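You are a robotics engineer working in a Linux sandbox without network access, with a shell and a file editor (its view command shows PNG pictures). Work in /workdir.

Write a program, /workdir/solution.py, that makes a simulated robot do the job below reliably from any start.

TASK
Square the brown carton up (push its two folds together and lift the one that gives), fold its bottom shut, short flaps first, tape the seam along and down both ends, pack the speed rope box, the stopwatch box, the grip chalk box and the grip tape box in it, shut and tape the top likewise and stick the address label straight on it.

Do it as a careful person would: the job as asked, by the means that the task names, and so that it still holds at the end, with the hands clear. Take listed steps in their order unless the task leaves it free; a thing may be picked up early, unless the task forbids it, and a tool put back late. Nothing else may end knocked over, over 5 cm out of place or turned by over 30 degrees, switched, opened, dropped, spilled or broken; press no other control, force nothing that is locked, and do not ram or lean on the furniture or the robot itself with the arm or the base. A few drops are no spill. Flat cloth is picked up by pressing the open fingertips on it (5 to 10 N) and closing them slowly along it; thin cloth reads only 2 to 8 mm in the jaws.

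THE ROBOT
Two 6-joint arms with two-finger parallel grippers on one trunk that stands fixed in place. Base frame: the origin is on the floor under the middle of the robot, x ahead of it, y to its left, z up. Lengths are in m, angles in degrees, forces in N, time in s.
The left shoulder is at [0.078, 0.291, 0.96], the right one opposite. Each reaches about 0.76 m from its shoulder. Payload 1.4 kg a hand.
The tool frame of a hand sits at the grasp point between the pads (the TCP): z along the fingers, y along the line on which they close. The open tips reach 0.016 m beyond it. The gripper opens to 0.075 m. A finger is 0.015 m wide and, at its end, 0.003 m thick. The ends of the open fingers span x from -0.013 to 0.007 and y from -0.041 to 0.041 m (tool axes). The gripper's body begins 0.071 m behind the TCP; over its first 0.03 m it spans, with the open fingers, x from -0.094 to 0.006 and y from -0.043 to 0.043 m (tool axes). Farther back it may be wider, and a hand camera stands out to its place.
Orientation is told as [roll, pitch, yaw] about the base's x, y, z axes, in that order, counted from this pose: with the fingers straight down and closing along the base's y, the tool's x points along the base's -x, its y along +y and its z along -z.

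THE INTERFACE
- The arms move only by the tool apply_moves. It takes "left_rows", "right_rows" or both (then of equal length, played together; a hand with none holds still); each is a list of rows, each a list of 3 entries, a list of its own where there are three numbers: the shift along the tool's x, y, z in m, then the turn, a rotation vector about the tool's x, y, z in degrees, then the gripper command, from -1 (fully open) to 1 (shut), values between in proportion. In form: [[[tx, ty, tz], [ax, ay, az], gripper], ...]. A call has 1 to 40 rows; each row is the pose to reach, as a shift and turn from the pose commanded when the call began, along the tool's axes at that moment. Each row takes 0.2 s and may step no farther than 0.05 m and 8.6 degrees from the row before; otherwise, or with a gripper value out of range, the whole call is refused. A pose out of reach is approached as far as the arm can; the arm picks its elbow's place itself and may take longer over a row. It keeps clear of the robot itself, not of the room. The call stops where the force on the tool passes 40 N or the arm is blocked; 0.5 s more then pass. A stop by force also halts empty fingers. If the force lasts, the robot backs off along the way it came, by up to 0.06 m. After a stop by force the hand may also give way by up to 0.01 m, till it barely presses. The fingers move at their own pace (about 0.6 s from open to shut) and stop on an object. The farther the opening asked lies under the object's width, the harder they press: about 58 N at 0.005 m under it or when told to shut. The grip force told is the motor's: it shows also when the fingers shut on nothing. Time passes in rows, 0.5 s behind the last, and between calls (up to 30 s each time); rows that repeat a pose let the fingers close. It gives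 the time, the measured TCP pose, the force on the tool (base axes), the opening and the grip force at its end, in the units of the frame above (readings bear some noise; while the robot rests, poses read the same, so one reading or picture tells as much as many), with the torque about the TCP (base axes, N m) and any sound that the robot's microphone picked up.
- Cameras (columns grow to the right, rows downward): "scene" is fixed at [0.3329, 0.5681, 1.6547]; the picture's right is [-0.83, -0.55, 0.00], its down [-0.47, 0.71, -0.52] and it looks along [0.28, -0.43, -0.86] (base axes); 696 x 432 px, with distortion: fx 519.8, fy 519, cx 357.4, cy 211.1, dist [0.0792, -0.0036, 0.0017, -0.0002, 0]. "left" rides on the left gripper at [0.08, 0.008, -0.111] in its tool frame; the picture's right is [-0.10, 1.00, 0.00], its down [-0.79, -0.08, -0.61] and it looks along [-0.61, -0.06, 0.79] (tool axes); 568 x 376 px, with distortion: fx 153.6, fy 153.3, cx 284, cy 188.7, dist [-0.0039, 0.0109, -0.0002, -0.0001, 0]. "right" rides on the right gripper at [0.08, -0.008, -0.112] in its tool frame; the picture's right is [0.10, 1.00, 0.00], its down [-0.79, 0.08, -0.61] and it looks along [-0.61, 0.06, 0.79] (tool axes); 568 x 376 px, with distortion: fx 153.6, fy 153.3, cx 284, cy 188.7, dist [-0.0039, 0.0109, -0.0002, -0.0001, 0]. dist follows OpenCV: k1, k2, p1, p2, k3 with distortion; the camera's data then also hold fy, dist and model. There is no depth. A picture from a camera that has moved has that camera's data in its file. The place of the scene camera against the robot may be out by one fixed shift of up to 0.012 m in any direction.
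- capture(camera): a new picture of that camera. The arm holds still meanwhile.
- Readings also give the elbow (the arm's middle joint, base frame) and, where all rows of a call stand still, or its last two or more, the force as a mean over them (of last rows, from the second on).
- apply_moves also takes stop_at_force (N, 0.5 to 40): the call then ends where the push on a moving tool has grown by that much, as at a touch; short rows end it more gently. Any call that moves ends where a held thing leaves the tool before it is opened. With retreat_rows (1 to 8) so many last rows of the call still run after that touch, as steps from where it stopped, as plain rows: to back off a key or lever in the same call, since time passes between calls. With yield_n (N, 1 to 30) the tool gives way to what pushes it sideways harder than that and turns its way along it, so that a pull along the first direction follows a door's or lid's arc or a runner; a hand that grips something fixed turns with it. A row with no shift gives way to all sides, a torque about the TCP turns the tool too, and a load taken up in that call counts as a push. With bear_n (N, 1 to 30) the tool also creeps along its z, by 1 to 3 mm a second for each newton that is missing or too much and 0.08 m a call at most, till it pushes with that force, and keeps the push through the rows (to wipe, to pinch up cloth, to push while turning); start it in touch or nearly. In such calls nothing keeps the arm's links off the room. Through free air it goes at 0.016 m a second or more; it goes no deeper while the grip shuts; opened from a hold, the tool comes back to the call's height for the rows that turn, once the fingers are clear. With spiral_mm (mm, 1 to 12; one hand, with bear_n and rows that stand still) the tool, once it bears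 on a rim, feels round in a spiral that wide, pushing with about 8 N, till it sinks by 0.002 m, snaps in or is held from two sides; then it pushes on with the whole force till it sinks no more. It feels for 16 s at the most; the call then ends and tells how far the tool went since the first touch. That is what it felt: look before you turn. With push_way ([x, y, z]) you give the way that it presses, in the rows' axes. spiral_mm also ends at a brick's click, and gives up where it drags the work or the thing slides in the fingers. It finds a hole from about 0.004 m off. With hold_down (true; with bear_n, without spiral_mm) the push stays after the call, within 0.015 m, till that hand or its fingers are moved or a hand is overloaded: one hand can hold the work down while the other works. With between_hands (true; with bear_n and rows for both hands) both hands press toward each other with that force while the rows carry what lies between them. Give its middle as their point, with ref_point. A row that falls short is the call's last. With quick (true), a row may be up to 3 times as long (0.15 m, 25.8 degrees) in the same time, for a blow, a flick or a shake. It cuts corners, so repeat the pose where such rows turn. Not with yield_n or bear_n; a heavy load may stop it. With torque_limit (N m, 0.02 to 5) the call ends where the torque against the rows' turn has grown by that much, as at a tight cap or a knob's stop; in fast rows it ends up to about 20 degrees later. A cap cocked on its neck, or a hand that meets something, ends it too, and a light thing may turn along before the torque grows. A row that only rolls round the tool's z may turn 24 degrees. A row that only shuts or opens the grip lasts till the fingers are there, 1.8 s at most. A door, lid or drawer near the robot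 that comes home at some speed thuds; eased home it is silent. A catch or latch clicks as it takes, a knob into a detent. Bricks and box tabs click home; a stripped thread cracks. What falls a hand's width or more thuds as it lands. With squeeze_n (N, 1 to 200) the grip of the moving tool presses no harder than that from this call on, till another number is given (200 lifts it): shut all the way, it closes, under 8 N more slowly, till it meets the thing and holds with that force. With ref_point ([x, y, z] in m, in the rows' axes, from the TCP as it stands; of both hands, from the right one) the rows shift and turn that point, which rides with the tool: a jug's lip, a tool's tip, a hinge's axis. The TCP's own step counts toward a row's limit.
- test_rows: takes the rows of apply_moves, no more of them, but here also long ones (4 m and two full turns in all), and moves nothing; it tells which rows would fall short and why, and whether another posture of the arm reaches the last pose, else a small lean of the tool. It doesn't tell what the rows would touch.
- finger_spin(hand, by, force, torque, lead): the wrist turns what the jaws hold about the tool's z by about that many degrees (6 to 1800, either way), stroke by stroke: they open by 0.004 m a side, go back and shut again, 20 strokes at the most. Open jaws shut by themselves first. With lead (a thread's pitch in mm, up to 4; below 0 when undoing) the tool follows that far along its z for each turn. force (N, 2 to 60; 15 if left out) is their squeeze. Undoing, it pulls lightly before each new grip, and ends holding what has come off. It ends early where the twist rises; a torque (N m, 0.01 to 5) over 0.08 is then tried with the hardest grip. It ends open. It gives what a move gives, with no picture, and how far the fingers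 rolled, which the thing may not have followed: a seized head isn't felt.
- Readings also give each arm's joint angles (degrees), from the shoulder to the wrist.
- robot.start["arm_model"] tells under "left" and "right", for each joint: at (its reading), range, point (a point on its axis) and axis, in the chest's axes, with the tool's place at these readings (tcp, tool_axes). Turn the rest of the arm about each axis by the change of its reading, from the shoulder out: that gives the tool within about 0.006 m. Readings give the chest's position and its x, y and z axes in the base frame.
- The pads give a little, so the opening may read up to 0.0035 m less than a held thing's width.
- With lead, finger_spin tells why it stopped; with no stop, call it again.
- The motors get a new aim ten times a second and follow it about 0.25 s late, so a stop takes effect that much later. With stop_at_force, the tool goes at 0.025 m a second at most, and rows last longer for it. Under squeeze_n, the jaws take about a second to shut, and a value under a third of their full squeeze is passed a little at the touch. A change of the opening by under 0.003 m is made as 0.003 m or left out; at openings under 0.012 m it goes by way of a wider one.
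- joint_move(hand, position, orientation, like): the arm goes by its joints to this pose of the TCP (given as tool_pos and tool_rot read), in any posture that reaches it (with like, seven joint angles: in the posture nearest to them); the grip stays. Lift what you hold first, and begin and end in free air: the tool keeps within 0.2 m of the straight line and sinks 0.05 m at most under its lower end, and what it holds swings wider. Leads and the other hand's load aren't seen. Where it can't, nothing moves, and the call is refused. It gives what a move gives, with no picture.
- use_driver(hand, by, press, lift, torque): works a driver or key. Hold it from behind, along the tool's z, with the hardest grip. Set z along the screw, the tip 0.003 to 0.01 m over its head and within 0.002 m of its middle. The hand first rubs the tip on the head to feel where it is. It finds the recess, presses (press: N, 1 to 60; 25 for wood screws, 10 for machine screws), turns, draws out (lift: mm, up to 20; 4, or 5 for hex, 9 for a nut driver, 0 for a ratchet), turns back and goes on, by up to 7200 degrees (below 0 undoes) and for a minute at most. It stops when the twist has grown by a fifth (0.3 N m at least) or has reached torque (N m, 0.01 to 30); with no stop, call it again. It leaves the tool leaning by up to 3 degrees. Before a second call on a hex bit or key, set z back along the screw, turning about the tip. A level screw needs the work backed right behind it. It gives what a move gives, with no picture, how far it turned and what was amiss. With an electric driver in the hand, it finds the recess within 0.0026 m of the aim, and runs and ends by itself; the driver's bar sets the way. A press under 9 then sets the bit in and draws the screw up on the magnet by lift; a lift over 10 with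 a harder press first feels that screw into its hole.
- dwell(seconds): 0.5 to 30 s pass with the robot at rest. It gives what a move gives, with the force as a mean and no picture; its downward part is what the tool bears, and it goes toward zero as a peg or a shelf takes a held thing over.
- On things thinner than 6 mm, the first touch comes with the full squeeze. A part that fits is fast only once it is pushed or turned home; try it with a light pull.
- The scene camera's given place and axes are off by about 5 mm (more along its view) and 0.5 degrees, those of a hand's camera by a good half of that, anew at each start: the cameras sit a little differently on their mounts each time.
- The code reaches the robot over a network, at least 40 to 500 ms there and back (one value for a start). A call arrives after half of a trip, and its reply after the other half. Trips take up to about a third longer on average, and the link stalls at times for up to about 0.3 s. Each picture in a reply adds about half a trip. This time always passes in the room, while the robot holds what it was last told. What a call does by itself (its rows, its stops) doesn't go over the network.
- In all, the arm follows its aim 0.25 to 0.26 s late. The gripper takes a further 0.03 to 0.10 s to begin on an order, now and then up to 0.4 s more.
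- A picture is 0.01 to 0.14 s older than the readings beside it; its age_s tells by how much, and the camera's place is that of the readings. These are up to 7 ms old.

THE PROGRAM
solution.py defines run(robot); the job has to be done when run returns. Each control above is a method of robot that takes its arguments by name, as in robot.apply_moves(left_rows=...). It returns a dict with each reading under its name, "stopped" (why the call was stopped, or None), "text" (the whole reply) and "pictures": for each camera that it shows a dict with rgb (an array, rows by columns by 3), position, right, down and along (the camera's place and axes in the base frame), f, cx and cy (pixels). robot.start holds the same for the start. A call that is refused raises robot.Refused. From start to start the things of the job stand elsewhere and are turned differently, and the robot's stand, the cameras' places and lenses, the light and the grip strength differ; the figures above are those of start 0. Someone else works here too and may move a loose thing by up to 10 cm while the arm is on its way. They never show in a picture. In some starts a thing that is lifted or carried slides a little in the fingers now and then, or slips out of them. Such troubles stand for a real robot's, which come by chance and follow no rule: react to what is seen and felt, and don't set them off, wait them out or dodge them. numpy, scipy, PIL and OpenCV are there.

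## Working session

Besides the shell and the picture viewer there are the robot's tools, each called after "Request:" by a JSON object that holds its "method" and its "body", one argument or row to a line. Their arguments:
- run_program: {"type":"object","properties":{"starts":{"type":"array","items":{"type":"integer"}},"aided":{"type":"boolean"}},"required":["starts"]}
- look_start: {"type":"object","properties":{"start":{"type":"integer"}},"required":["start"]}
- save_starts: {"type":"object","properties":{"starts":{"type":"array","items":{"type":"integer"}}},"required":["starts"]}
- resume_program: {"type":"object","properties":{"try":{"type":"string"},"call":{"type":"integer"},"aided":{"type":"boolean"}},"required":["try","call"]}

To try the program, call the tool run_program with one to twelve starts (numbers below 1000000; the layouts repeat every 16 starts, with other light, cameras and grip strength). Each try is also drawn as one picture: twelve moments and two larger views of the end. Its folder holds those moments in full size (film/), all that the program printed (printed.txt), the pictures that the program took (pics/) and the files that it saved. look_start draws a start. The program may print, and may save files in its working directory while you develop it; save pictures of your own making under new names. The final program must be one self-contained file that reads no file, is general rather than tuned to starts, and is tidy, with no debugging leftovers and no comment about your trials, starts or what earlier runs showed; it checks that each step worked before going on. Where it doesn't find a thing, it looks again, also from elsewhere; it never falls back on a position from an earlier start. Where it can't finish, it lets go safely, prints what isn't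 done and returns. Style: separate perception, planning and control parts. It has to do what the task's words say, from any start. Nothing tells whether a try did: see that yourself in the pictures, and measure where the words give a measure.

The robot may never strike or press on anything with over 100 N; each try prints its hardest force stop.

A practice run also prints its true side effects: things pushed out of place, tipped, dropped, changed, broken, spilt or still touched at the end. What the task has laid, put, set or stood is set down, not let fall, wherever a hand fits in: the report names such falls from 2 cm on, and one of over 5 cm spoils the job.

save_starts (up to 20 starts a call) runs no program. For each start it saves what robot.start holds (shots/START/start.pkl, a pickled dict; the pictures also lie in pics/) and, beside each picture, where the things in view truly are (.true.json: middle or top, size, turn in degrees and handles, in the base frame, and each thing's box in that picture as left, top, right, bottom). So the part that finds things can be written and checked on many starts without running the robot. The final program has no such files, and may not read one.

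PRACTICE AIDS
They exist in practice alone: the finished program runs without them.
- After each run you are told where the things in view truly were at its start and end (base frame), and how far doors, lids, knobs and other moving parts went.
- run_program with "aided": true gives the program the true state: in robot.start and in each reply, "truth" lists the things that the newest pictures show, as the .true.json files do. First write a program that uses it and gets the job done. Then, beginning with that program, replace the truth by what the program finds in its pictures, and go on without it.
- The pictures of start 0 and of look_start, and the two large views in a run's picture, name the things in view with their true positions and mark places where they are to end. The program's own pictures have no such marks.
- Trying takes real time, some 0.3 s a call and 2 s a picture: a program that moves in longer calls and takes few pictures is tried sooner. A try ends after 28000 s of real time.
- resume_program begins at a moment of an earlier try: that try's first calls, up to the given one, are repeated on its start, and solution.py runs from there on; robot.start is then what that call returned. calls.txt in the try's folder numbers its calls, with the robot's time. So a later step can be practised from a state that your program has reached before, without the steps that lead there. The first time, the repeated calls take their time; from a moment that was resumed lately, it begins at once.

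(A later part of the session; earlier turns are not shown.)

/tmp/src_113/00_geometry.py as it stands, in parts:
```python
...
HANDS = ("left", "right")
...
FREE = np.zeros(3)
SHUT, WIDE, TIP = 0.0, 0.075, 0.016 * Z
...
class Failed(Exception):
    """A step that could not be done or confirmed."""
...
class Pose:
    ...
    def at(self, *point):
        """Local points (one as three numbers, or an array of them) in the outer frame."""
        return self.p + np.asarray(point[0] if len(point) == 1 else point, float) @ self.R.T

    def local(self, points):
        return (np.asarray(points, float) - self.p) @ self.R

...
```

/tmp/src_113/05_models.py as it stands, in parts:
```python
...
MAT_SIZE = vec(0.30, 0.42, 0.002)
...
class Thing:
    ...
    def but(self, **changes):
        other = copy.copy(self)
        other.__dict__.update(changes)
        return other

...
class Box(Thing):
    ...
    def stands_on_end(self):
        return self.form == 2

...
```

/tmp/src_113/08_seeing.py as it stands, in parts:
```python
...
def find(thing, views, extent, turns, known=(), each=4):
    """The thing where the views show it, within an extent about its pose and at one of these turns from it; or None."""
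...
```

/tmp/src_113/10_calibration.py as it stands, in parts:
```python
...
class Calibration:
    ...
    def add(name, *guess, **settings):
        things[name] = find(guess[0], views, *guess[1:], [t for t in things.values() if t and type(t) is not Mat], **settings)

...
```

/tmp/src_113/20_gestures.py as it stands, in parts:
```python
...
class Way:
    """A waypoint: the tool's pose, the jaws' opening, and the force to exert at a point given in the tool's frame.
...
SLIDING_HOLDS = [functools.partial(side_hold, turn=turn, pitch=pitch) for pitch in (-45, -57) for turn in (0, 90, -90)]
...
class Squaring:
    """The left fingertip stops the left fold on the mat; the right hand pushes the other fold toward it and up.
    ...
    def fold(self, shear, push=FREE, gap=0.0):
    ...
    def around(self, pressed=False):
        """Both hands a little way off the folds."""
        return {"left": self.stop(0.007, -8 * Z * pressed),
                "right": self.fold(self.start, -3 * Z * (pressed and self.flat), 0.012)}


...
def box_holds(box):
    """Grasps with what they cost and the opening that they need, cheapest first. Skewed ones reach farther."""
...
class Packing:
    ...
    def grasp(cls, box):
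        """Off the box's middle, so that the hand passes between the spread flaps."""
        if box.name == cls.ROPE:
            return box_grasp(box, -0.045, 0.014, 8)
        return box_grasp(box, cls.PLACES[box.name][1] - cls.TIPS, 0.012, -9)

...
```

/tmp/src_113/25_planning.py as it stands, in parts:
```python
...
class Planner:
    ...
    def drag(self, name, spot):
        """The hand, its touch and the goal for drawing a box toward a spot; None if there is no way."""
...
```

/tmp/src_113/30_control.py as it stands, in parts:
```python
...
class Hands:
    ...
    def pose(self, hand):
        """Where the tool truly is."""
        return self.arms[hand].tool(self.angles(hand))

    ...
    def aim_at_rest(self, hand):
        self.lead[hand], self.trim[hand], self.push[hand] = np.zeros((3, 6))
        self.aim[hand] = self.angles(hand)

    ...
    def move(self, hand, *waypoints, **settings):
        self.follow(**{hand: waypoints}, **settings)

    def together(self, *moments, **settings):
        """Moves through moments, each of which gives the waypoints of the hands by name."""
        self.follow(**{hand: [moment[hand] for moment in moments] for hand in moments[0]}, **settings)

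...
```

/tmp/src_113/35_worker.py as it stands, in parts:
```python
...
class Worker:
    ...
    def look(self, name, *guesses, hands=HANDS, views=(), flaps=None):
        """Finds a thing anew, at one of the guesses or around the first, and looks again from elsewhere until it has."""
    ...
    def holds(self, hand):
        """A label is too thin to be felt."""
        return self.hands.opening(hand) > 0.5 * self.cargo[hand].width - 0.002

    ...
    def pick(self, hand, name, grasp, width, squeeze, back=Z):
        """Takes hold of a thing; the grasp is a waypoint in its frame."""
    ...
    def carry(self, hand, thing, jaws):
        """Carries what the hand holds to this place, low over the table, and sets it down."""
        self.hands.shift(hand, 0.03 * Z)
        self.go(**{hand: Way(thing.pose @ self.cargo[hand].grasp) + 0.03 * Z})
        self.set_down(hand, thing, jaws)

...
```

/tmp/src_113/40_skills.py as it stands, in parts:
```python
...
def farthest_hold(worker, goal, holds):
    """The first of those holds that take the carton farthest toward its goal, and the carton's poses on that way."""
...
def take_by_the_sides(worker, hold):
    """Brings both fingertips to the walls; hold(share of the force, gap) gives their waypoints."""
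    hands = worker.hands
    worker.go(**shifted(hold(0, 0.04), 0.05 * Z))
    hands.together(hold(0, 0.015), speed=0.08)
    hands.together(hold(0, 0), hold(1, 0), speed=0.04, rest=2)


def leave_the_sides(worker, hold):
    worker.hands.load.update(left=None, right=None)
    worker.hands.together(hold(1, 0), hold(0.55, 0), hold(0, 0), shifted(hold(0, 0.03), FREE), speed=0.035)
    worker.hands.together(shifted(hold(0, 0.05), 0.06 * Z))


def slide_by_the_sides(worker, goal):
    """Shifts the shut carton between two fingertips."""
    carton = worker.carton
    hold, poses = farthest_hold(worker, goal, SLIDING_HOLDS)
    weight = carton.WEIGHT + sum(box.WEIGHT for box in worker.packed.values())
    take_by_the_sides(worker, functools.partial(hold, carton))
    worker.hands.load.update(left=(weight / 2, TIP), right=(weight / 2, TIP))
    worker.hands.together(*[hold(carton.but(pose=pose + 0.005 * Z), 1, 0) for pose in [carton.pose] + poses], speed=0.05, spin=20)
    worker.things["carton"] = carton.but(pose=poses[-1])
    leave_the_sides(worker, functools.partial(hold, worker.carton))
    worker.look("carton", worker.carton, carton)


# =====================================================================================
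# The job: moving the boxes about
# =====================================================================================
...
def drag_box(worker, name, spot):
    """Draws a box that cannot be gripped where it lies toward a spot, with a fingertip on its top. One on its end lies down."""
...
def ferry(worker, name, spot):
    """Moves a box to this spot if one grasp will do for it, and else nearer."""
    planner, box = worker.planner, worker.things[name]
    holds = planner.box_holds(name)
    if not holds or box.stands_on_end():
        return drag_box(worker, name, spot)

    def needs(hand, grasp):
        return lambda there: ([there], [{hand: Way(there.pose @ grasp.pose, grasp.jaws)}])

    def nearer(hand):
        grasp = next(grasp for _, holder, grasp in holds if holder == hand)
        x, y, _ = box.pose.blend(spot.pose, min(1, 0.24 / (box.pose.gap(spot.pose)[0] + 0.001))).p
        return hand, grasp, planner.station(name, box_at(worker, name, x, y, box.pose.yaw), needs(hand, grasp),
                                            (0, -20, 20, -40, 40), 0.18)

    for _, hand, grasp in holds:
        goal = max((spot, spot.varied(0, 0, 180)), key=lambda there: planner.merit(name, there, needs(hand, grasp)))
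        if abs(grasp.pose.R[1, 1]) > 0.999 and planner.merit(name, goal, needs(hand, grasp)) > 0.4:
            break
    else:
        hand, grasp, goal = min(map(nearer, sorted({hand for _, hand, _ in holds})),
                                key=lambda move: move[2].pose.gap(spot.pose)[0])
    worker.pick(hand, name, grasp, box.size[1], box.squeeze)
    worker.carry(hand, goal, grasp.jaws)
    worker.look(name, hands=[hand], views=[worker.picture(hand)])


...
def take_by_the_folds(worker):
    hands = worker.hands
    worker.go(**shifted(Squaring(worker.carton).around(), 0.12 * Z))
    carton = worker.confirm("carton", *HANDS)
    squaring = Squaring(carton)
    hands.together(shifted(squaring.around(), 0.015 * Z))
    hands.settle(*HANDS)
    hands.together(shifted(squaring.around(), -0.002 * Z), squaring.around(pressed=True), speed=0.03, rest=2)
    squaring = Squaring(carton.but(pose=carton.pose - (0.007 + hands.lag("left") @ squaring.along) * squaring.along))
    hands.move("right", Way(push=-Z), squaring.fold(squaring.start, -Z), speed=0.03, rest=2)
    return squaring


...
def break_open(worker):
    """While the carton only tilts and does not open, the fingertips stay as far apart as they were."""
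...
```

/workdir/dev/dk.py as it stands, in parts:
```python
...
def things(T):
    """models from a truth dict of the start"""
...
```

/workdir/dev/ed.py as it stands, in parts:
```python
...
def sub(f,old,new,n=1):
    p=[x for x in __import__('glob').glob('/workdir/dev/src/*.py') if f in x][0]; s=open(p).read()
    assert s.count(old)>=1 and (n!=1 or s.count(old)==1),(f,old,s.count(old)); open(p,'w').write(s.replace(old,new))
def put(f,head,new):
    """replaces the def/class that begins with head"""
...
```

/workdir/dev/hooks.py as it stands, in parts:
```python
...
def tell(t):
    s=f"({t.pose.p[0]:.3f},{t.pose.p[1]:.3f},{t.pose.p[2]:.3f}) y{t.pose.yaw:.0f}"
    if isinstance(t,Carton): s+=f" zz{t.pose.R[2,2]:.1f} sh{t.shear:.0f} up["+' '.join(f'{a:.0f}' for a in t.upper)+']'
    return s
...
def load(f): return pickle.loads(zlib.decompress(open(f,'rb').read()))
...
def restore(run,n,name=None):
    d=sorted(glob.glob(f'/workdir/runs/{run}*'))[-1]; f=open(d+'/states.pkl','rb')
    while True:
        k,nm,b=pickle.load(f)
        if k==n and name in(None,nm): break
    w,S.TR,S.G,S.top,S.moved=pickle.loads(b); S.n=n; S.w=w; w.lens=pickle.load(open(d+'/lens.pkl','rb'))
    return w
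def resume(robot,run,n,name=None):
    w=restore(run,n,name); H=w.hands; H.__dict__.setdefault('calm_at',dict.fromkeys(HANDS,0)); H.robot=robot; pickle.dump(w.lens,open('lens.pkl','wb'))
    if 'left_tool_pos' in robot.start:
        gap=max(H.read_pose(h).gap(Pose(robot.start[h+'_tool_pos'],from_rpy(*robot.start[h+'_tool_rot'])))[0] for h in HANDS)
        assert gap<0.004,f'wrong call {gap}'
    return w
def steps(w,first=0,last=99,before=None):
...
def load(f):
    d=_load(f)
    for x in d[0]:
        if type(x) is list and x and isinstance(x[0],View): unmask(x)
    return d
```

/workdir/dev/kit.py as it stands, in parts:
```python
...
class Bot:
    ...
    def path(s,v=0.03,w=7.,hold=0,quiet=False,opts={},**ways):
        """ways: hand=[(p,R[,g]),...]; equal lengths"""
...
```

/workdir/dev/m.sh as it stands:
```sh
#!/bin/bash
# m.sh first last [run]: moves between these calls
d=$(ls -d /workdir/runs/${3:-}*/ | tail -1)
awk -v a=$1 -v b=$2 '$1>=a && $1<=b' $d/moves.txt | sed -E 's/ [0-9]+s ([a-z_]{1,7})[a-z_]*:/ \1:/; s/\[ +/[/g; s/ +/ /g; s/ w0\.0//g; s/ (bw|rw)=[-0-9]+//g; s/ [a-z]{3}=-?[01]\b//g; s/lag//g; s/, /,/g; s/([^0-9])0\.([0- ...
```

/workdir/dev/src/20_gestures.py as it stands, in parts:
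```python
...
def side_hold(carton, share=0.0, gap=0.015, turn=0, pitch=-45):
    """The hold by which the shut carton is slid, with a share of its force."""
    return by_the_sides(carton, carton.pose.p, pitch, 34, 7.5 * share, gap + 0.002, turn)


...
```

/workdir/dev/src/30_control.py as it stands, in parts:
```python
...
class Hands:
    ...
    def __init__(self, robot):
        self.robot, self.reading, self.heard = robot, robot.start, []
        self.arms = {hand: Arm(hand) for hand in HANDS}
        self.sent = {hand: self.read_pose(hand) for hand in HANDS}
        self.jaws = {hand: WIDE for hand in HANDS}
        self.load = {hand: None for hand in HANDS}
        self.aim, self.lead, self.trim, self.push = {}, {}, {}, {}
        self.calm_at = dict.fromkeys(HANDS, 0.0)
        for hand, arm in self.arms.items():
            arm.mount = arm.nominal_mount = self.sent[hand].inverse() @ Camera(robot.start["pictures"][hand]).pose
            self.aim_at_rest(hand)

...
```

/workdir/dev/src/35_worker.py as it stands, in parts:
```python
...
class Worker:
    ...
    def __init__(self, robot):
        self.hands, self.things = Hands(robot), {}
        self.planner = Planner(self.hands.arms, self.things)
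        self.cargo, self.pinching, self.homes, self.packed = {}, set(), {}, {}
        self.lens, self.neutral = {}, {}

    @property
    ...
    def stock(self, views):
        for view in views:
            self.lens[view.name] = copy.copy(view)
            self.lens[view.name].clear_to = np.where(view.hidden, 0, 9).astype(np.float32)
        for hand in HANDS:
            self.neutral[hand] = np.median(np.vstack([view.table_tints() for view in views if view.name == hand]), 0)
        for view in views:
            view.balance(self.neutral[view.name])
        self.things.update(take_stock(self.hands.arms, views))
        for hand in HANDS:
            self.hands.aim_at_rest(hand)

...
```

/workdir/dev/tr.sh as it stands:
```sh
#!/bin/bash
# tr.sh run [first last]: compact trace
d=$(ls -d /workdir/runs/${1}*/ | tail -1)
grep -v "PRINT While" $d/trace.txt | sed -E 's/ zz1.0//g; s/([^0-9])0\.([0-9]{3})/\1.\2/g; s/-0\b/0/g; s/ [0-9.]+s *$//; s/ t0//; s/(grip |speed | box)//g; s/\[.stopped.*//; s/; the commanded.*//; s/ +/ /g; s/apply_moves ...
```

```bash
cd /workdir/runs; for r in 105* 106* 109* 11[012]*; do grep -h -B3 "arm was blocked" $r/trace.txt 2>/dev/null | grep '!!' | grep blocked | awk -v r=$r '{print r,$2}' | while read a n; do echo -n "$a $n "; awk -v n=$n '$1==n' $a/moves.txt | sed -E 's/\|.*//; s/ +/ /g; s/\[ /[/g' | cut -c1-130; done; done; echo; for r in 105* 106* 109* 11[012]*; do grep -h "passed its limit" $r/trace.txt 2>/dev/null | grep '!!' | awk -v r=$r '{print r,$2,$7,$8}' | while read a n row h; do echo -n "$a $n row $row $h "; awk -v n=$n '$1==n' $a/moves.txt | sed -E 's/\|.*//; s/ +/ /g; s/\[ /[/g' | cut -c1-130; done; done
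```

```text
105_start23 709 709 1766s take_by_the_sides:88 l lag[0 -4 11] F[-6 -7 1] w0.7 r lag[4 5 3] F[8 8 -2] w0.0 
106_start27 729 729 1974s take_by_the_sides:99 l lag[1 -2 9] F[-6 -7 1] w0.0 r lag[5 4 3] F[9 8 -2] w0.0 
111_start35 730 730 2068s slide_by_the_sides:122 l lag[-3 -5 1] F[-5 -8 0] w0.0 r lag[-7 7 -5] F[6 9 -2] w0.0 
111_start35 790 790 2232s take_by_the_sides:103 l lag[1 -5 10] F[-4 -8 1] w0.0 r lag[6 1 4] F[6 9 -2] w0.0 
111_start35 803 803 2262s slide_by_the_sides:122 l lag[-6 -5 3] F[-6 -7 1] w0.0 r lag[-7 5 -4] F[3 8 0] w0.0 
111_start45 803 803 1988s take_by_the_sides:103 l lag[0 -1 7] F[-5 -7 2] w0.3 r lag[5 4 1] F[9 10 -5] w0.0 
111_start45 815 815 2008s take_by_the_sides:103 l lag[0 -2 7] F[-5 -8 1] w0.3 r lag[4 5 3] F[8 9 -3] w0.0 
111_start45 827 827 2027s take_by_the_sides:103 l lag[0 -2 7] F[-5 -7 1] w0.3 r lag[4 4 3] F[8 9 -3] w0.0 
111_start45 839 839 2046s take_by_the_sides:103 l lag[3 -3 9] F[-5 -7 1] w0.3 r lag[4 6 2] F[8 9 -3] w0.0 
111_start45 851 851 2065s take_by_the_sides:103 l lag[1 -2 8] F[-5 -8 1] w0.3 r lag[4 5 3] F[8 9 -3] w0.0 
111_start46 756 756 2000s take_by_the_sides:103 l lag[1 -3 8] F[-5 -8 1] w0.0 r lag[4 2 3] F[8 9 -3] w0.0 

105_start18 96 row 4 (right 96 178s lead_fold:225 l lag[2 -2 -2] F[-2 -8 -9] w0.0 r lag[1 -2 0] F[2 8 -4] w7.9 
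106_start29 73 row 9 (right 73 163s break_open:258 l lag[-4 0 -3] F[-2 -7 -9] w0.0 r lag[1 6 1] F[3 11 -7] w7.9 
109_start29 619 row 4 (right 619 1572s swing:360 l lag[-2 0 -1] F[-1 0 -2] w0.0 r lag[-7 18 -9] F[3 1 -12] w0.0 
111_start41 101 row 7 (right 101 243s break_open:262 l lag[1 -2 -2] F[-3 -7 -8] w0.0 r lag[4 8 1] F[5 14 -11] w8.0 
```

```bash
cd /workdir/dev; ./m.sh 84 103 111_start41; ./m.sh 62 75 106_start29 ; for r in ../runs/11[12]*; do echo -n "$(basename $r): "; grep -c "break_open" $r/moves.txt | tr '\n' ' '; grep -c "lead_fold" $r/moves.txt; done
```

```text
84 drag_fl:59 l [7 -1 -2] F[1 0 -3] r [4 -1 -4] F[1 0 -4] | [.385,.005,.724] y-90 t0 lw=2
85 drag_fl:61 l [3 -4 -2] F[3 -2 -8] r [6 -4 -5] F[0 1 -7] | [.399,.008,.724] y-97 t0 lw=2
86 drag_fl:61 l [7 -2 -2] F[3 -1 -6] r [5 -3 -5] F[0 3 -8] | [.406,.009,.724] y-100 t0 lw=2
87 drag_fl:61 l [5 -3 -2] F[3 -2 -7] r [5 -4 -5] F[0 2 -8] | [.417,.011,.724] y-106 t0 lw=2
88 drag_fl:61 l [2 -4 -2] F[3 -2 -8] r [5 -5 -5] F[0 2 -8] | [.428,.012,.724] y-111 t0 lw=2
89 drag_fl:62 l [2 -2 4] F[0 -1 -1] r [5 -2 1] F[1 0 -2] | [.429,.012,.724] y-112 t0 lw=2
92 take_by:231 l [1 -4 1] F[-1 -1 -1] | [.429,.012,.724] y-112 t0 lw=2
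93 take_by:231 r [0 2 1] F[0 1 0] w8.0 | [.429,.012,.724] y-112 t0 lw=2
96 take_by:234 l [0 -1 1] F[-1 0 0] r [2 -1 0] F[0 0 0] w8.0 | [.429,.012,.724] y-112 t0 lw=2
97 take_by:235 r [4 -1 1] F[0 0 0] w8.0 | [.429,.012,.724] y-112 t0 lw=2
98 take_by:235 r [1 -1 1] F[0 0 0] w8.0 | [.429,.012,.724] y-112 t0 lw=2
99 take_by:236 l [1 -1 0] F[0 0 -8] r [4 -1 1] F[0 0 -3] w7.8 | [.429,.012,.724] y-112 t0 lw=2
100 take_by:238 r [5 10 0] F[3 10 -12] w8.0 | [.429,.012,.724] y-112 t0 lw=2
101 break_o:262 l [1 -2 -2] F[-3 -7 -8] r [4 8 1] F[5 14 -11] w8.0 | [.431,.017,.724] y-111 t0 lw=2
63 take_by:227 l [0 -5 4] F[0 -2 -2] | [.449,.053,.724] y-103 t0 lw=2
64 take_by:227 r [1 3 4] F[0 1 -1] w8.0 | [.449,.053,.724] y-103 t0 lw=2
67 take_by:230 l [-2 -5 3] F[-1 -1 -1] r [3 0 1] F[0 0 0] w8.0 | [.449,.053,.724] y-103 t0 lw=2
68 take_by:231 l [6 -1 5] F[0 1 2] r [1 0 0] F[0 0 0] w8.0 | [.449,.053,.724] y-103 t0 lw=2
69 take_by:231 l [4 0 3] F[0 0 1] | [.449,.053,.724] y-103 t0 lw=2
70 take_by:231 l [2 1 1] F[0 0 0] | [.449,.053,.724] y-103 t0 lw=2
71 take_by:232 l [-3 1 -2] F[0 0 -8] r [7 0 1] F[1 0 -3] w7.8 | [.449,.053,.724] y-103 t0 lw=2
72 take_by:234 r [6 11 0] F[2 7 -8] w8.0 | [.449,.053,.724] y-103 t0 lw=2
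73 break_o:258 l [-4 0 -3] F[-2 -7 -9] r [1 6 1] F[3 11 -7] w7.9 | [.45,.056,.724] y-103 t0 lw=2
111_start35: 3 8
111_start37: 3 8
111_start38: 3 9
111_start40: 3 8
111_start41: 3 8
111_start42: 3 8
111_start44: 2 8
111_start45: 2 8
111_start46: 2 8
112_start48: 2 8
112_start49: 3 9
112_start50: 2 8
112_start52: 3 8
112_start53: 2 8
112_start55: 2 8
112_start58: 3 9
112_start59: 3 8
112_start63: 3 8
```

```bash
cd /workdir/dev; cat > /tmp/b79.py <<'E'
import sys; sys.path.insert(0,'/workdir/dev')
from hooks import *
import os; os.chdir('/tmp')
for run in sorted(glob.glob('/workdir/runs/11[12]*/trace.txt'))+glob.glob('/workdir/runs/106_start29/trace.txt'):
    r=run.split('/')[-2]; mv=open(run.replace('trace','moves')).read().split('\n')
    for m in re.finditer(r'(\d+) \d+s break_open',open(run).read()):
        w=restore(r,int(m[1]),'break_open'); s=sol.Squaring(w.carton); mat=w.things['mat']
        tips=[mat.pose.local(x.pose.at(TIP)) for x in (s.around()['left'],s.around()['right'],s.fold(2))]
        L=[l for l in mv if l and int(l.split()[0])>int(m[1])]; k=next((i for i,l in enumerate(L) if 'break_open' in l),0)
        c=lambda l:re.sub(r' +',' ',l.split('|')[0][l.find(' r lag'):]).replace('[ ','[')[3:]
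        print(r[4:],m[1],tell(w.carton)[:27],'margins',[np.round((MAT_SIZE[:2]/2-abs(t[:2])).min()*1e3) .item() for t in tips],c(L[k-2]),c(L[k-1]))
E
python /tmp/b79.py; ./tr.sh 111_start41 80 135
```

```text
start35 87 (0.447,-0.066,0.729) y-103  margins [26.0, 25.0, 37.0] lag[4 -1 2] F[0 -1 -2] w7.8  lag[2 0 1] F[0 0 -1] w8.1 
start37 72 (0.416,-0.082,0.728) y-99 z margins [33.0, 13.0, 25.0] lag[0 0 2] F[0 0 -3] w7.9  lag[-3 4 0] F[0 2 -3] w7.9 
start38 63 (0.416,-0.060,0.728) y-69 z margins [25.0, 43.0, 54.0] lag[-5 0 1] F[-1 0 -3] w7.8  lag[-7 4 1] F[-1 1 -2] w8.2 
start40 90 (0.412,0.001,0.729) y-80 zz margins [15.0, 31.0, 43.0] lag[3 -1 2] F[0 0 -3] w7.7  lag[0 7 0] F[0 2 -3] w8.1 
start41 91 (0.395,-0.055,0.729) y-111  margins [22.0, 45.0, 57.0] lag[4 -1 1] F[0 0 -3] w7.8  lag[5 10 0] F[3 10 -12] w8.0 
start41 110 (0.401,-0.046,0.728) y-111  margins [13.0, 54.0, 65.0] lag[3 -1 1] F[0 0 -3] w7.8  lag[2 6 0] F[1 5 -5] w8.0 
start42 105 (0.431,-0.107,0.729) y-79 z margins [20.0, 28.0, 40.0] lag[-1 1 1] F[0 0 -3] w8.6  lag[-5 8 0] F[-1 2 -2] w9.0 
start44 77 (0.413,-0.206,0.729) y-112  margins [12.0, 54.0, 65.0] lag[2 0 2] F[0 0 -3] w7.8  lag[0 6 0] F[1 2 -2] w8.0 
start45 66 (0.426,-0.034,0.729) y-106  margins [30.0, 24.0, 36.0] lag[5 1 1] F[0 1 -3] w7.8  lag[7 8 0] F[2 6 -7] w7.9 
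start46 74 (0.441,-0.123,0.728) y-88 z margins [22.0, 21.0, 32.0] lag[3 0 2] F[0 0 -3] w7.6  lag[-2 8 0] F[0 2 -3] w7.9 
start48 49 (0.479,-0.085,0.729) y-101  margins [35.0, 13.0, 25.0] lag[4 -1 2] F[0 0 -3] w7.7  lag[0 2 0] F[0 1 -2] w8.0 
start49 73 (0.509,-0.197,0.729) y-97 z margins [37.0, 7.0, 19.0] lag[-3 1 1] F[0 0 -3] w7.7  lag[-4 7 -2] F[0 2 -3] w8.0 
start50 79 (0.415,-0.124,0.729) y-106  margins [34.0, 22.0, 34.0] lag[4 1 1] F[0 1 -4] w7.6  lag[-1 4 -1] F[0 1 -2] w7.9 
start52 62 (0.473,-0.164,0.729) y-99 z margins [21.0, 26.0, 38.0] lag[1 0 1] F[0 0 -3] w7.8  lag[-1 7 0] F[0 2 -3] w8.0 
start53 75 (0.415,-0.082,0.728) y-100  margins [33.0, 13.0, 25.0] lag[3 -1 1] F[0 0 -3] w7.8  lag[-1 5 1] F[0 3 -3] w8.1 
start55 50 (0.411,-0.080,0.729) y-93 z margins [29.0, 13.0, 25.0] lag[-1 -1 3] F[0 -1 -2] w7.8  lag[-4 5 1] F[0 2 -3] w8.0 
start58 107 (0.430,-0.109,0.729) y-80 z margins [21.0, 25.0, 37.0] lag[5 0 1] F[1 0 -3] w7.8  lag[-1 8 1] F[0 2 -3] w8.1 
start59 65 (0.408,-0.059,0.728) y-81 z margins [8.0, 40.0, 52.0] lag[2 0 2] F[0 0 -3] w7.8  lag[-3 9 0] F[-1 3 -4] w8.0 
start63 71 (0.449,-0.128,0.729) y-100  margins [24.0, 23.0, 35.0] lag[3 0 2] F[0 0 -3] w7.8  lag[0 5 1] F[0 2 -2] w8.0 
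start29 62 (0.425,-0.034,0.729) y-105  margins [29.0, 23.0, 35.0] lag[7 0 1] F[1 0 -3] w7.8  lag[6 11 0] F[2 7 -8] w8.0 
start29 92 (0.424,-0.029,0.729) y-106  margins [25.0, 29.0, 41.0] lag[4 -1 1] F[0 0 -3] w7.7  lag[6 12 0] F[3 9 -10] w8.0 
 ~83 carton 2v (.378,-.067,.728) y-90 zz0.0 sh3 up[1 0 -2 1] sup0.80 ERR -3,1,0 y0.1 t1 sh0 up[nan 0 -2 1]
 ~91 carton 2v (.395,-.055,.729) y-111 zz0.0 sh4 up[1 0 -1 1] sup0.80 ERR -2,1,1 y0.2 t1 sh0 up[nan 0 -1 1]
 91 220s break_open
 91 220s take_by_the_folds
 ~95 carton 2v (.396,-.054,.728) y-111 zz0.0 sh3 up[0 0 -1 1] sup0.69 ERR -1,1,0 y0.1 t1 sh0 up[0 0 -1 1]
 !! 101 apply_moves stopped in row 7 (right hand): the force on the tool passed its limit at 40 N (the readings are from after the stop)
 103 FAILED in break_open: stopped in row 7 (right hand): the force on the tool passed its limit at 40 N (the readings are from after the stop)
 103 245s recover
 ~110 carton 2v (.401,-.046,.728) y-111 zz0.0 sh3 up[0 0 -1 0] sup0.73 ERR -1,1,0 y0.4 t1 sh0 up[0 0 -1 0]
 110 256s break_open
 110 256s take_by_the_folds
 ~114 carton 2v (.400,-.045,.728) y-111 zz0.0 sh3 up[0 0 -1 1] sup0.68 ERR -2,1,0 y0.2 t1 sh0 up[0 0 -1 1]
 ~133 carton 2v (.406,-.030,.760) y-111 zz0.0 sh28 up[-1 -1 -2 -1] sup0.72 ERR -1,0,1 y0.5 sh1 up[-1 -1 -2 -1]
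 133 314s overbend_folds
 133 314s take_by_the_folds
```

```bash
cd /workdir/dev; sed -n 150,230p hooks.py; cat ed.py
```

```text
    pickle.dump(w.lens,open('lens.pkl','wb')); W=w.things
    if 'C' in S.TR:
        o=things(S.TR); o['tape gun']=o.get('gun'); o['label feeder']=o.get('feeder'); N_=[n for n in ['carton','tape gun',*Box.KINDS] if W.get(n) and o.get(n)]
        S.G=gauge([W[n] for n in N_],[o[n] for n in N_])
        for n,f in W.items(): say('   ',n,f and tell(f),compare(f,true_thing(n,f,S.TR,S.G,False)) if f and o.get(n) else '')
Worker.stock=stock
def checkpoint(w,name):
    H=w.hands; keep=H.robot,H.reading,w.lens; H.robot=None; H.reading={k:v for k,v in H.reading.items() if k not in('pictures','truth')}; w.lens=None
    with open('states.pkl','ab') as f: pickle.dump((S.n,name,pickle.dumps((w,S.TR,S.G,S.top,S.moved))),f)
    H.robot,H.reading,w.lens=keep
def traced(f,name):
    @functools.wraps(f)
    def g(w,*a,**k):
        checkpoint(w,name); say(' '*S.depth+f"{S.n} {w.hands.reading['clock']:.0f}s {name}",*[x if isinstance(x,(str,int)) else tell(x) for x in a if isinstance(x,(str,int,Thing))]); S.depth+=1
        try: return f(w,*a,**k)
        except Failed as e: say(' '*S.depth+f'{S.n} FAILED in {name}: {e}'); raise
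        finally: S.depth-=1
    return g
QUIET={'tow_upright','spring_back','holding_force','mat_front','mat_right','glide_poses','box_at','look_at_flaps','sealing_place','tumbling_place','take_by_the_sides','leave_the_sides','bring'}
for n,f in list(sol.__dict__.items()):
    if inspect.isfunction(f) and f.__code__.co_filename.endswith('40_skills.py') and f.__code__.co_varnames[:1]==('worker',) and n not in QUIET and not n.endswith('_needs'):
        sol.__dict__[n]=globals()[n]=traced(f,n)
for n in ('recover','finish','survey'): setattr(Worker,n,traced(getattr(Worker,n),n))
sol.STEPS=tuple((a,getattr(sol,f.__name__,None) or getattr(Worker,f.__name__)) for a,f in sol.STEPS)
_turned=sol.turn_over
def _print(*a): say('   PRINT',*a)
sol.print=lambda *a:(print(*a),_print(*a))
_to=sol.turned_over
def _turned_over(c):
    if sys._getframe(1).f_code.co_name=='turn_over': S.top=True
    return _to(c)
sol.turned_over=_turned_over
def restore(run,n,name=None):
    d=sorted(glob.glob(f'/workdir/runs/{run}*'))[-1]; f=open(d+'/states.pkl','rb')
    while True:
        k,nm,b=pickle.load(f)
        if k==n and name in(None,nm): break
    w,S.TR,S.G,S.top,S.moved=pickle.loads(b); S.n=n; S.w=w; w.lens=pickle.load(open(d+'/lens.pkl','rb'))
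    return w
def resume(robot,run,n,name=None):
    w=restore(run,n,name); H=w.hands; H.__dict__.setdefault('calm_at',dict.fromkeys(HANDS,0)); H.robot=robot; pickle.dump(w.lens,open('lens.pkl','wb'))
    if 'left_tool_pos' in robot.start:
        gap=max(H.read_pose(h).gap(Pose(robot.start[h+'_tool_pos'],from_rpy(*robot.start[h+'_tool_rot'])))[0] for h in HANDS)
        assert gap<0.004,f'wrong call {gap}'
    return w
def steps(w,first=0,last=99,before=None):
    try:
        if before: before()
        for what,step in sol.STEPS[first:last]: step(w)
        print('DONE')
    except (Failed,w.hands.robot.Refused) as e: sol.print('STOPPED',e); return
    except Exception: say(traceback.format_exc()); raise
    if last>=len(sol.STEPS): w.finish()
    else: checkpoint(w,'end'); say(S.n,'end')
def begin(robot):
    note(robot.start); S.w=Worker(robot); return S.w
def full(robot,last=99): steps(begin(robot),0,last)
def unmask(views):
    """dumps up to run 103 bear a mask that was too large"""
    for v in views:
        if v.hidden.mean()<0.33: continue
        arm=Arm(v.name)
        arm.mount=S.mounts[v.name]; left=np.arange(v.hidden.shape[1])>330
        ms=[gripper_mask(v,arm,o) for o in np.linspace(0,0.075,16)]; m=min(ms,key=lambda m:(m!=v.hidden)[:330,left].sum())
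        v.clear_to=np.where(m,0,np.where(v.hidden,9,v.clear_to)).astype(np.float32); v.hidden=m
S.mounts={h:a.mount for h,a in pickle.load(open('/workdir/dev/cal/sw0.pkl','rb'))[1].items()}
_load=load
def load(f):
    d=_load(f)
    for x in d[0]:
        if type(x) is list and x and isinstance(x[0],View): unmask(x)
    return d
"""helpers for editing the sources"""
import re
def sub(f,old,new,n=1):
    p=[x for x in __import__('glob').glob('/workdir/dev/src/*.py') if f in x][0]; s=open(p).read()
    assert s.count(old)>=1 and (n!=1 or s.count(old)==1),(f,old,s.count(old)); open(p,'w').write(s.replace(old,new))
def put(f,head,new):
    """replaces the def/class that begins with head"""
    p=[x for x in __import__('glob').glob('/workdir/dev/src/*.py') if f in x][0]; s=open(p).read()
    ms=list(re.finditer(r'^( *)'+re.escape(head),s,re.M)); assert len(ms)==1,(head,len(ms)); m=ms[0]; ind=len(m.group(1))
    e=re.compile(r'\n+ {0,%d}[^ \n]'%ind).search(s,m.end()); end=e.start() if e else len(s.rstrip('\n'))
    start=m.start()
    if not new.strip(): start=len(s[:start].rstrip('\n'))
    open(p,'w').write(s[:start]+new.strip('\n')+s[end:])
```

```bash
cd /workdir/dev; ./tr.sh 111_start46 | grep -n -i "ferry\|drag_box\|FAILED\|!!\|hand_over\|tape (" | head -40; grep -n "joint_move" ../runs/113_start78/calls.txt | awk '{print $1,$2}' | tr '\n' ';'; grep -n "class Box" -A62 src/05_models.py
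```

```text
8: tape (.747,.130,.737) y69 ERR 0,0,0 y0.7
14: 38 58s ferry rope (.459,.313,.740) y0
63: !! 276 ['heard: rip']
64: !! 277 ['heard: rip']
65: !! 278 ['heard: rip, rip, rip']
66: !! 279 ['heard: rip']
67: !! 281 ['heard: rip, rip, rip']
68: !! 282 ['heard: rip']
69: !! 284 ['heard: rip']
70: !! 286 ['heard: snap']
88: 361 939s hand_over rope
90: 361 939s ferry rope (.420,.024,.740) y0
105: 417 1092s hand_over chalk
107: 417 1092s ferry chalk (.435,.026,.740) y0
119: 457 1193s hand_over tape
121: 457 1193s ferry tape (.435,.026,.739) y0
122: 457 1193s drag_box tape (.435,.026,.739) y0
125: 463 1214s ferry tape (.435,.026,.739) y0
126: 463 1214s drag_box tape (.435,.026,.739) y0
129: 469 1229s ferry tape (.435,.026,.739) y0
132: 483 1261s ferry tape (.435,.026,.739) y0
143: tape (-.037,-.031,-.026) y-89 ERR 2,-1,0 y0.0 TILT 180 (-.039,-.030,-.026) y-89
149: tape (-.071,-.027,-.026) y-83 ERR 1,0,0 y0.2 TILT 180 (-.072,-.027,-.026) y-83
151: 540 1408s hand_over stopwatch
153: 540 1408s ferry stopwatch (.435,.026,.736) y0
154: 540 1408s drag_box stopwatch (.435,.026,.736) y0
157: 546 1428s ferry stopwatch (.435,.026,.736) y0
160: 560 1459s ferry stopwatch (.435,.026,.736) y0
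171: tape (-.071,-.029,-.026) y-83 ERR 1,-2,0 y0.2 TILT 180 (-.072,-.027,-.026) y-82
194: !! 713 ['heard: rip']
195: !! 714 ['heard: rip']
196: !! 715 ['heard: rip, rip, rip, rip']
197: !! 718 ['heard: rip, rip, rip']
198: !! 719 ['heard: rip']
199: !! 721 ['heard: rip']
200: !! 722 ['heard: snap']
213: !! 756 apply_moves stopped in row 11 (right hand): the arm was blocked (hand on something outside)
214: 758 FAILED in slide_by_the_sides: stopped in row 11 (right hand): the arm was blocked (hand on something outside)
504:504 1380.2;505:505 1381.2;627:627 1703.3;628:628 1704.3;655:655 1770.1;656:656 1771.1;682:682 1834.8;683:683 1835.8;709:709 1897.7;710:710 1898.7;807:807 2162.5;808:808 2163.5;996:996 2698.5;997:997 2699.5;130:class Box(Thing):
131-    """One of the goods. Its size is given as it lies: length, width, height."""
132-
133-    KINDS = {"speed rope box": ("orange", vec(0.15, 0.048, 0.036)), "grip chalk box": ("green", vec(0.07, 0.052, 0.036)),
134-             "grip tape box": ("purple", vec(0.09, 0.046, 0.034)), "stopwatch box": ("blue", vec(0.085, 0.056, 0.028))}
135-    FORMS = np.array([(0, 1, 2), (0, 2, 1), (1, 2, 0)])  # flat, on its side, on its end
136-    CENTRE_OF_MASS, WEIGHT, PLAY = FREE, 1.1, (0.005, 0.001, 0.005, 1, 6, 1)
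137-
138-    def __init__(self, name, pose):
139-        super().__init__(pose)
140-        self.name = name
141-        self.colour, self.size = self.KINDS[name]
142-
143-    @property
144-    def squeeze(self):
145-        """The thin card gives from about 22 N on. The long box is held off its middle, and needs the most."""
146-        return 19 if self.size[0] > 0.1 else 14
147-
148-    def other_forms(self):
149-        def toppled(form, size):
150-            turn = 90 if {form, self.form} == {0, 2} else 0
151-            return self.but(form=form, size=size, pose=self.pose @ Pose((size[2] - self.size[2]) / 2 * Z, rz(turn)))
152-
153-        sizes = self.KINDS[self.name][1][self.FORMS]
154-        return [toppled(form, size) for form, size in enumerate(sizes) if form != self.form and size[2] < 0.1]
155-
156-    def stands_on_end(self):
157-        return self.form == 2
158-
159-    def on_the_mat(self):
160-        return self.pose.p[2] - self.size[2] / 2 > MAT - 0.001
161-
162-    def blocks(self):
163-        return [Block(self.pose, self.size, self.colour)]
164-
165-
166-class Gun(Thing):
167-    """The tape gun: x from the handle toward the roller, z along the axis of its roll."""
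168-
169-    HEIGHT, SUPPORT = TABLE + 0.029, 0.2
170-    ROLLER, CENTRE_OF_MASS, WEIGHT = vec(0.141, -0.05, 0), vec(0.02, 0, -0.005), 4.5
171-    PLAY = 0.004, 0.001, 0.002, 0.7, 5, 0.7
172-    PARTS = [(Block, (-0.0855, -0.0177, -0.0005), (0.127, 0.02, 0.028), "red"),
173-             (Disc, (0.038, 0.0085, 0.001), (0.108, 0.108, 0.048), "tape"),
174-             (Disc, (0.038, 0.0085, 0.002), (0.074, 0.074, 0.048), "red"),
175-             (Block, (0.141, -0.05, 0.001), (0.026, 0.026, 0.048), "tape")]
176-
177-    def blocks(self):
178-        return [kind(self.pose @ Pose(place), size, material) for kind, place, size, material in self.PARTS]
179-
180-    def hull(self):
181-        return self.blocks() + [Block(self.pose @ Pose((0.1, -0.02, -0.003), rz(-35)), (0.09, 0.05, 0.052))]
182-
183-
184-class Label(Thing):
185-    """The address label: x along its long side."""
186-
187-    SIZE, PLAY = vec(0.085, 0.06, 0.0004), (0.003, 0.003, 0.003, 4, 4, 2)
188-
189-    def blocks(self):
190-        return [Block(self.pose, self.SIZE, "white")]
191-
192-
```

```bash
cd /workdir/runs/113_start78; sed -n '606,712p' calls.txt | awk '{printf "%s%s ", $1, ($4=="capture"?"c":($4=="joint_move"?"J":""))}'; echo; python - <<'E'
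import glob,json,numpy as np,cv2
fs=sorted(glob.glob('pics/*.json'),key=lambda f:int(f.split('/')[-1].split('_')[0]))
S=[]
for f in fs:
    n=int(f.split('/')[-1].split('_')[0])
    if 575<n<760 and 'left' in f:
        j=json.load(open(f)); print(n,np.round(j['position'],3),np.round(j['along'],2),np.round(j['right'],2))
E
```

```text
606 607c 608 609c 610 611c 612 613 614c 615 616c 617 618c 619 620 621 622c 623 624 625 626 627J 628J 629 630 631 632 633 634 635c 636 637c 638 639c 640 641 642c 643 644c 645 646c 647 648 649 650c 651 652 653 654 655J 656J 657 658 659 660 661 662c 663 664c 665 666c 667 668 669c 670 671c 672 673c 674 675 676 677c 678 679 680 681 682J 683J 684 685 686 687 688 689c 690 691c 692 693c 694 695 696c 697 698c 699 700c 701 702 703 704c 705 706 707 708 709J 710J 711 712 
580 [0.432 0.214 0.928] [ 0.89 -0.32 -0.33] [0.35 0.94 0.04]
585 [0.441 0.286 0.93 ] [ 0.87 -0.45 -0.2 ] [ 0.36  0.86 -0.37]
590 [0.502 0.047 0.846] [ 0.76  0.64 -0.09] [-0.63  0.77  0.12]
602 [0.286 0.042 0.827] [ 0.99 -0.05 -0.1 ] [0.06 0.99 0.11]
604 [0.324 0.165 0.972] [ 0.53 -0.38 -0.76] [ 0.57  0.82 -0.02]
606 [0.584 0.252 0.989] [-0.04 -0.95 -0.31] [ 0.92 -0.16  0.36]
619 [0.309 0.137 0.985] [ 0.54 -0.83 -0.15] [ 0.75  0.56 -0.35]
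633 [0.386 0.092 0.937] [ 0.53 -0.83 -0.18] [ 0.74  0.56 -0.37]
635 [0.635 0.047 0.908] [ 0.51  0.66 -0.55] [-0.74  0.01 -0.68]
639 [0.531 0.07  0.902] [ 0.48  0.67 -0.56] [-0.76  0.01 -0.65]
642 [0.687 0.276 0.919] [ 0.02 -0.76 -0.64] [ 0.62 -0.5   0.61]
646 [0.642 0.269 0.923] [ 0.11 -0.75 -0.65] [ 0.68 -0.42  0.6 ]
648 [0.673 0.269 0.936] [-0.03 -0.74 -0.67] [ 0.65 -0.52  0.55]
652 [0.574 0.265 0.936] [-0.04 -0.74 -0.67] [ 0.65 -0.53  0.55]
655 [0.666 0.218 0.963] [-0.06 -0.47 -0.88] [ 0.69 -0.65  0.3 ]
667 [0.384 0.098 0.934] [ 0.53 -0.82 -0.2 ] [ 0.74  0.56 -0.37]
671 [0.425 0.191 0.932] [ 0.73 -0.65 -0.2 ] [ 0.56  0.74 -0.38]
676 [0.44  0.283 0.93 ] [ 0.87 -0.44 -0.2 ] [ 0.35  0.86 -0.38]
682 [0.572 0.046 0.853] [ 0.65  0.74 -0.14] [-0.75  0.62 -0.23]
695 [0.383 0.098 0.933] [ 0.53 -0.82 -0.2 ] [ 0.74  0.57 -0.37]
700 [0.426 0.192 0.932] [ 0.73 -0.65 -0.2 ] [ 0.56  0.74 -0.37]
705 [0.441 0.286 0.931] [ 0.87 -0.45 -0.2 ] [ 0.36  0.86 -0.37]
711 [0.561 0.072 0.877] [ 0.77  0.56 -0.31] [-0.64  0.73 -0.26]
723 [0.383 0.098 0.933] [ 0.53 -0.83 -0.2 ] [ 0.74  0.56 -0.37]
727 [0.424 0.193 0.93 ] [ 0.73 -0.65 -0.2 ] [ 0.56  0.74 -0.37]
732 [0.438 0.286 0.928] [ 0.86 -0.46 -0.21] [ 0.36  0.86 -0.37]
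739 [0.559 0.075 0.878] [ 0.79  0.52 -0.31] [-0.6   0.76 -0.26]
751 [0.383 0.098 0.933] [ 0.53 -0.82 -0.2 ] [ 0.74  0.56 -0.37]
755 [0.425 0.192 0.931] [ 0.73 -0.65 -0.2 ] [ 0.56  0.74 -0.37]
```

```bash
cd /workdir/runs/113_start78/pics; python - <<'E'
import cv2,numpy as np
ims=[cv2.resize(cv2.imread(f'{n}_left.png')[60:330,130:440],None,fx=1.3,fy=1.3) for n in (682,711,739)]
cv2.imwrite('/workdir/v/a.png',np.hstack(ims))
E
```

```text
(no output)
```

View /workdir/v/a.png

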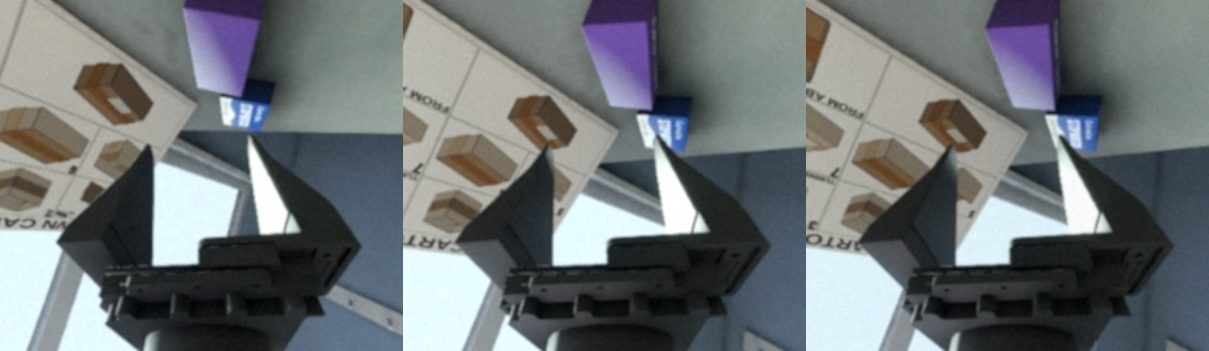

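```bash
cd /workdir/dev; python - <<'E'
from ed import *
sub('20_','pitch, 34, 7.5 * share, gap + 0.002, turn)','pitch, 34, 6 * share, gap + 0.002, turn)')
sub('40_','''    hands.move("right", Way(push=-Z), squaring.fold(squaring.start, -Z), speed=0.03, rest=2)
''','''    hands.move("right", Way(push=FREE), squaring.fold(squaring.start), Way(push=-Z), speed=0.03, rest=2)
''')
sub('35_','''        self.cargo, self.pinching, self.homes, self.packed = {}, set(), {}, {}
''','''        self.cargo, self.pinching, self.homes, self.packed = {}, set(), {}, {}
        self.fumbled = set()
''')
sub('40_','''    holds = planner.box_holds(name)
    if not holds or box.stands_on_end():
        return drag_box(worker, name, spot)
''','''    holds = planner.box_holds(name)
    if not holds or box.stands_on_end() or name in worker.fumbled and holds[0][0] < 0.6 and planner.drag(name, spot):
        worker.fumbled.discard(name)
        return drag_box(worker, name, spot)
''')
sub('40_','''    worker.pick(hand, name, grasp, box.size[1], box.squeeze)
    worker.carry(hand, goal, grasp.jaws)
''','''    worker.fumbled.add(name)
    worker.pick(hand, name, grasp, box.size[1], box.squeeze)
    worker.carry(hand, goal, grasp.jaws)
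    worker.fumbled.discard(name)
''')
sub('40_','''    """Moves a box to this spot if one grasp will do for it, and else nearer."""''','''    """Moves a box to this spot if one grasp will do for it, and else nearer. An awkward grasp that failed is not tried again."""''')
put('40_','def slide_by_the_sides','''def slide_by_the_sides(worker, goal):
    """Shifts the shut carton between two fingertips; more lightly if an arm has been taken for blocked."""
    hands, carton = worker.hands, worker.carton
    hold, poses = farthest_hold(worker, goal, SLIDING_HOLDS)
    weight = carton.WEIGHT + sum(box.WEIGHT for box in worker.packed.values())

    def holding(pose, share, gap):
        return hold(carton.but(pose=pose), share * 0.8 ** min(2, hands.times_blocked), gap)

    take_by_the_sides(worker, functools.partial(holding, carton.pose))
    hands.load.update(left=(weight / 2, TIP), right=(weight / 2, TIP))
    hands.together(*[holding(pose + 0.005 * Z, 1, 0) for pose in [carton.pose] + poses], speed=0.05, spin=20)
    worker.things["carton"] = carton.but(pose=poses[-1])
    leave_the_sides(worker, functools.partial(holding, poses[-1]))
    worker.look("carton", worker.carton, carton)''')
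sub('30_','''        self.robot, self.reading, self.heard = robot, robot.start, []
''','''        self.robot, self.reading, self.heard, self.times_blocked = robot, robot.start, [], 0
''')
sub('30_','''        for hand in HANDS:
            self.aim_at_rest(hand)
        raise Failed(trouble)''','''        for hand in HANDS:
            self.aim_at_rest(hand)
        self.times_blocked += "blocked" in trouble
        raise Failed(trouble)''')
s=open('hooks.py').read()
s=s.replace("H.__dict__.setdefault('calm_at',dict.fromkeys(HANDS,0));","H.__dict__.setdefault('calm_at',dict.fromkeys(HANDS,0)); H.__dict__.setdefault('times_blocked',0); w.__dict__.setdefault('fumbled',set());")
open('hooks.py','w').write(s)
E
cp /workdir/solution.py /tmp/solution_113.py
cat > /workdir/solution.py <<'F'
import sys; sys.path.insert(0,'/workdir/dev')
from hooks import *
def run(robot):
    w=resume(robot,'111_start41',91,'break_open')
    steps(w,1,1,lambda: sol.break_open(w))
F
```

```text
(no output)
```

Request:
{"method": "resume_program", "body": {
  "try": "111_start41",
  "call": 91,
  "aided": true
}}

```text
start 41: the program ran to its end; ended at 279 s after 23 calls; force stops 0; side effects: none; picture: runs/114_start41/film.png
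truly, at the start (base frame, m): brown carton middle [0.385, 0.005, 0.724], turned -90.0 degrees; speed rope box middle [0.447, 0.346, 0.738], turned 101.0 degrees; brown carton inside top [0.343, 0.005, 0.8], turned -90.0 degrees; stopwatch box middle [0.315, 0.2, 0.734], turned 3.0 degrees; grip chalk box middle [0.476, 0.181, 0.738], turned 15.0 degrees; grip tape box middle [0.598, 0.126, 0.737], turned -85.0 degrees; address label middle [0.586, -0.26, 0.795], turned -90.0 degrees; brown carton back wall middle [0.385, -0.145, 0.733], turned to 178.0 degrees (shut 90.0, open 0.0); brown carton back bottom flap middle [0.299, -0.145, 0.733], turned to 0.0 degrees (shut 90.0, open 0.0); brown carton back top flap middle [0.471, -0.145, 0.733], turned to 0.0 degrees (shut 90.0, open 0.0); brown carton front bottom flap middle [0.299, 0.005, 0.724], turned to 0.0 degrees (shut 90.0, open 0.0); brown carton left wall middle [0.385, 0.03, 0.73], turned to 2.0 degrees (shut 90.0, open 0.0); brown carton left bottom flap middle [0.303, 0.03, 0.73], turned to 0.0 degrees (shut 90.0, open 0.0); brown carton front top flap middle [0.471, 0.005, 0.724], turned to 0.0 degrees (shut 90.0, open 0.0); brown carton left top flap middle [0.467, 0.03, 0.73], turned to 0.0 degrees (shut 90.0, open 0.0); label feeder middle [0.626, -0.26, 0.757], turned -90.0 degrees
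truly, at the end (base frame, m): brown carton middle [0.433, 0.023, 0.724], turned -111.0 degrees; speed rope box middle [0.447, 0.346, 0.738], turned 101.0 degrees; brown carton inside top [0.394, 0.039, 0.8], turned -111.0 degrees; stopwatch box middle [0.352, 0.385, 0.734], turned 0.0 degrees; grip chalk box middle [0.536, 0.305, 0.738], turned 0.0 degrees; grip tape box middle [0.36, 0.288, 0.737], turned 179.0 degrees; address label middle [0.586, -0.26, 0.795], turned -90.0 degrees; brown carton left wall middle [0.445, 0.055, 0.761], turned to 26.2 degrees (shut 90.0, open 0.0); brown carton left bottom flap middle [0.369, 0.085, 0.761], turned to 0.0 degrees (shut 90.0, open 0.0); brown carton right wall middle [0.372, -0.133, 0.757], turned to 26.2 degrees (shut 90.0, open 0.0); brown carton left top flap middle [0.522, 0.025, 0.761], turned to 0.0 degrees (shut 90.0, open 0.0); brown carton back wall middle [0.384, -0.102, 0.794], turned to 153.8 degrees (shut 90.0, open 0.0); brown carton right bottom flap middle [0.295, -0.103, 0.757], turned to -0.0 degrees (shut 90.0, open 0.0); brown carton back bottom flap middle [0.304, -0.071, 0.794], turned to 0.0 degrees (shut 90.0, open 0.0); brown carton right top flap middle [0.449, -0.163, 0.757], turned to -0.0 degrees (shut 90.0, open 0.0); brown carton back top flap middle [0.465, -0.133, 0.794], turned to 0.0 degrees (shut 90.0, open 0.0)
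truly, parts that move: brown carton back wall turns from 90 (shut) to 0 (open) degrees: 178 at the start, 102.3 to 178 on the way, 153.8 at the end; brown carton back bottom flap turns from 90 (shut) to 0 (open) degrees: 0 at the start, 0 to 0 on the way, 0 at the end; brown carton back top flap turns from 90 (shut) to 0 (open) degrees: 0 at the start, 0 to 0 on the way, 0 at the end; brown carton front bottom flap turns from 90 (shut) to 0 (open) degrees: 0 at the start, 0 to 0 on the way, 0 at the end; brown carton left wall turns from 90 (shut) to 0 (open) degrees: 2 at the start, 2 to 77.8 on the way, 26.2 at the end; brown carton left bottom flap turns from 90 (shut) to 0 (open) degrees: 0 at the start, 0 to 0 on the way, 0 at the end; brown carton front top flap turns from 90 (shut) to 0 (open) degrees: 0 at the start, 0 to 0 on the way, 0 at the end; brown carton left top flap turns from 90 (shut) to 0 (open) degrees: 0 at the start, 0 to 0 on the way, 0 at the end
DONE
```

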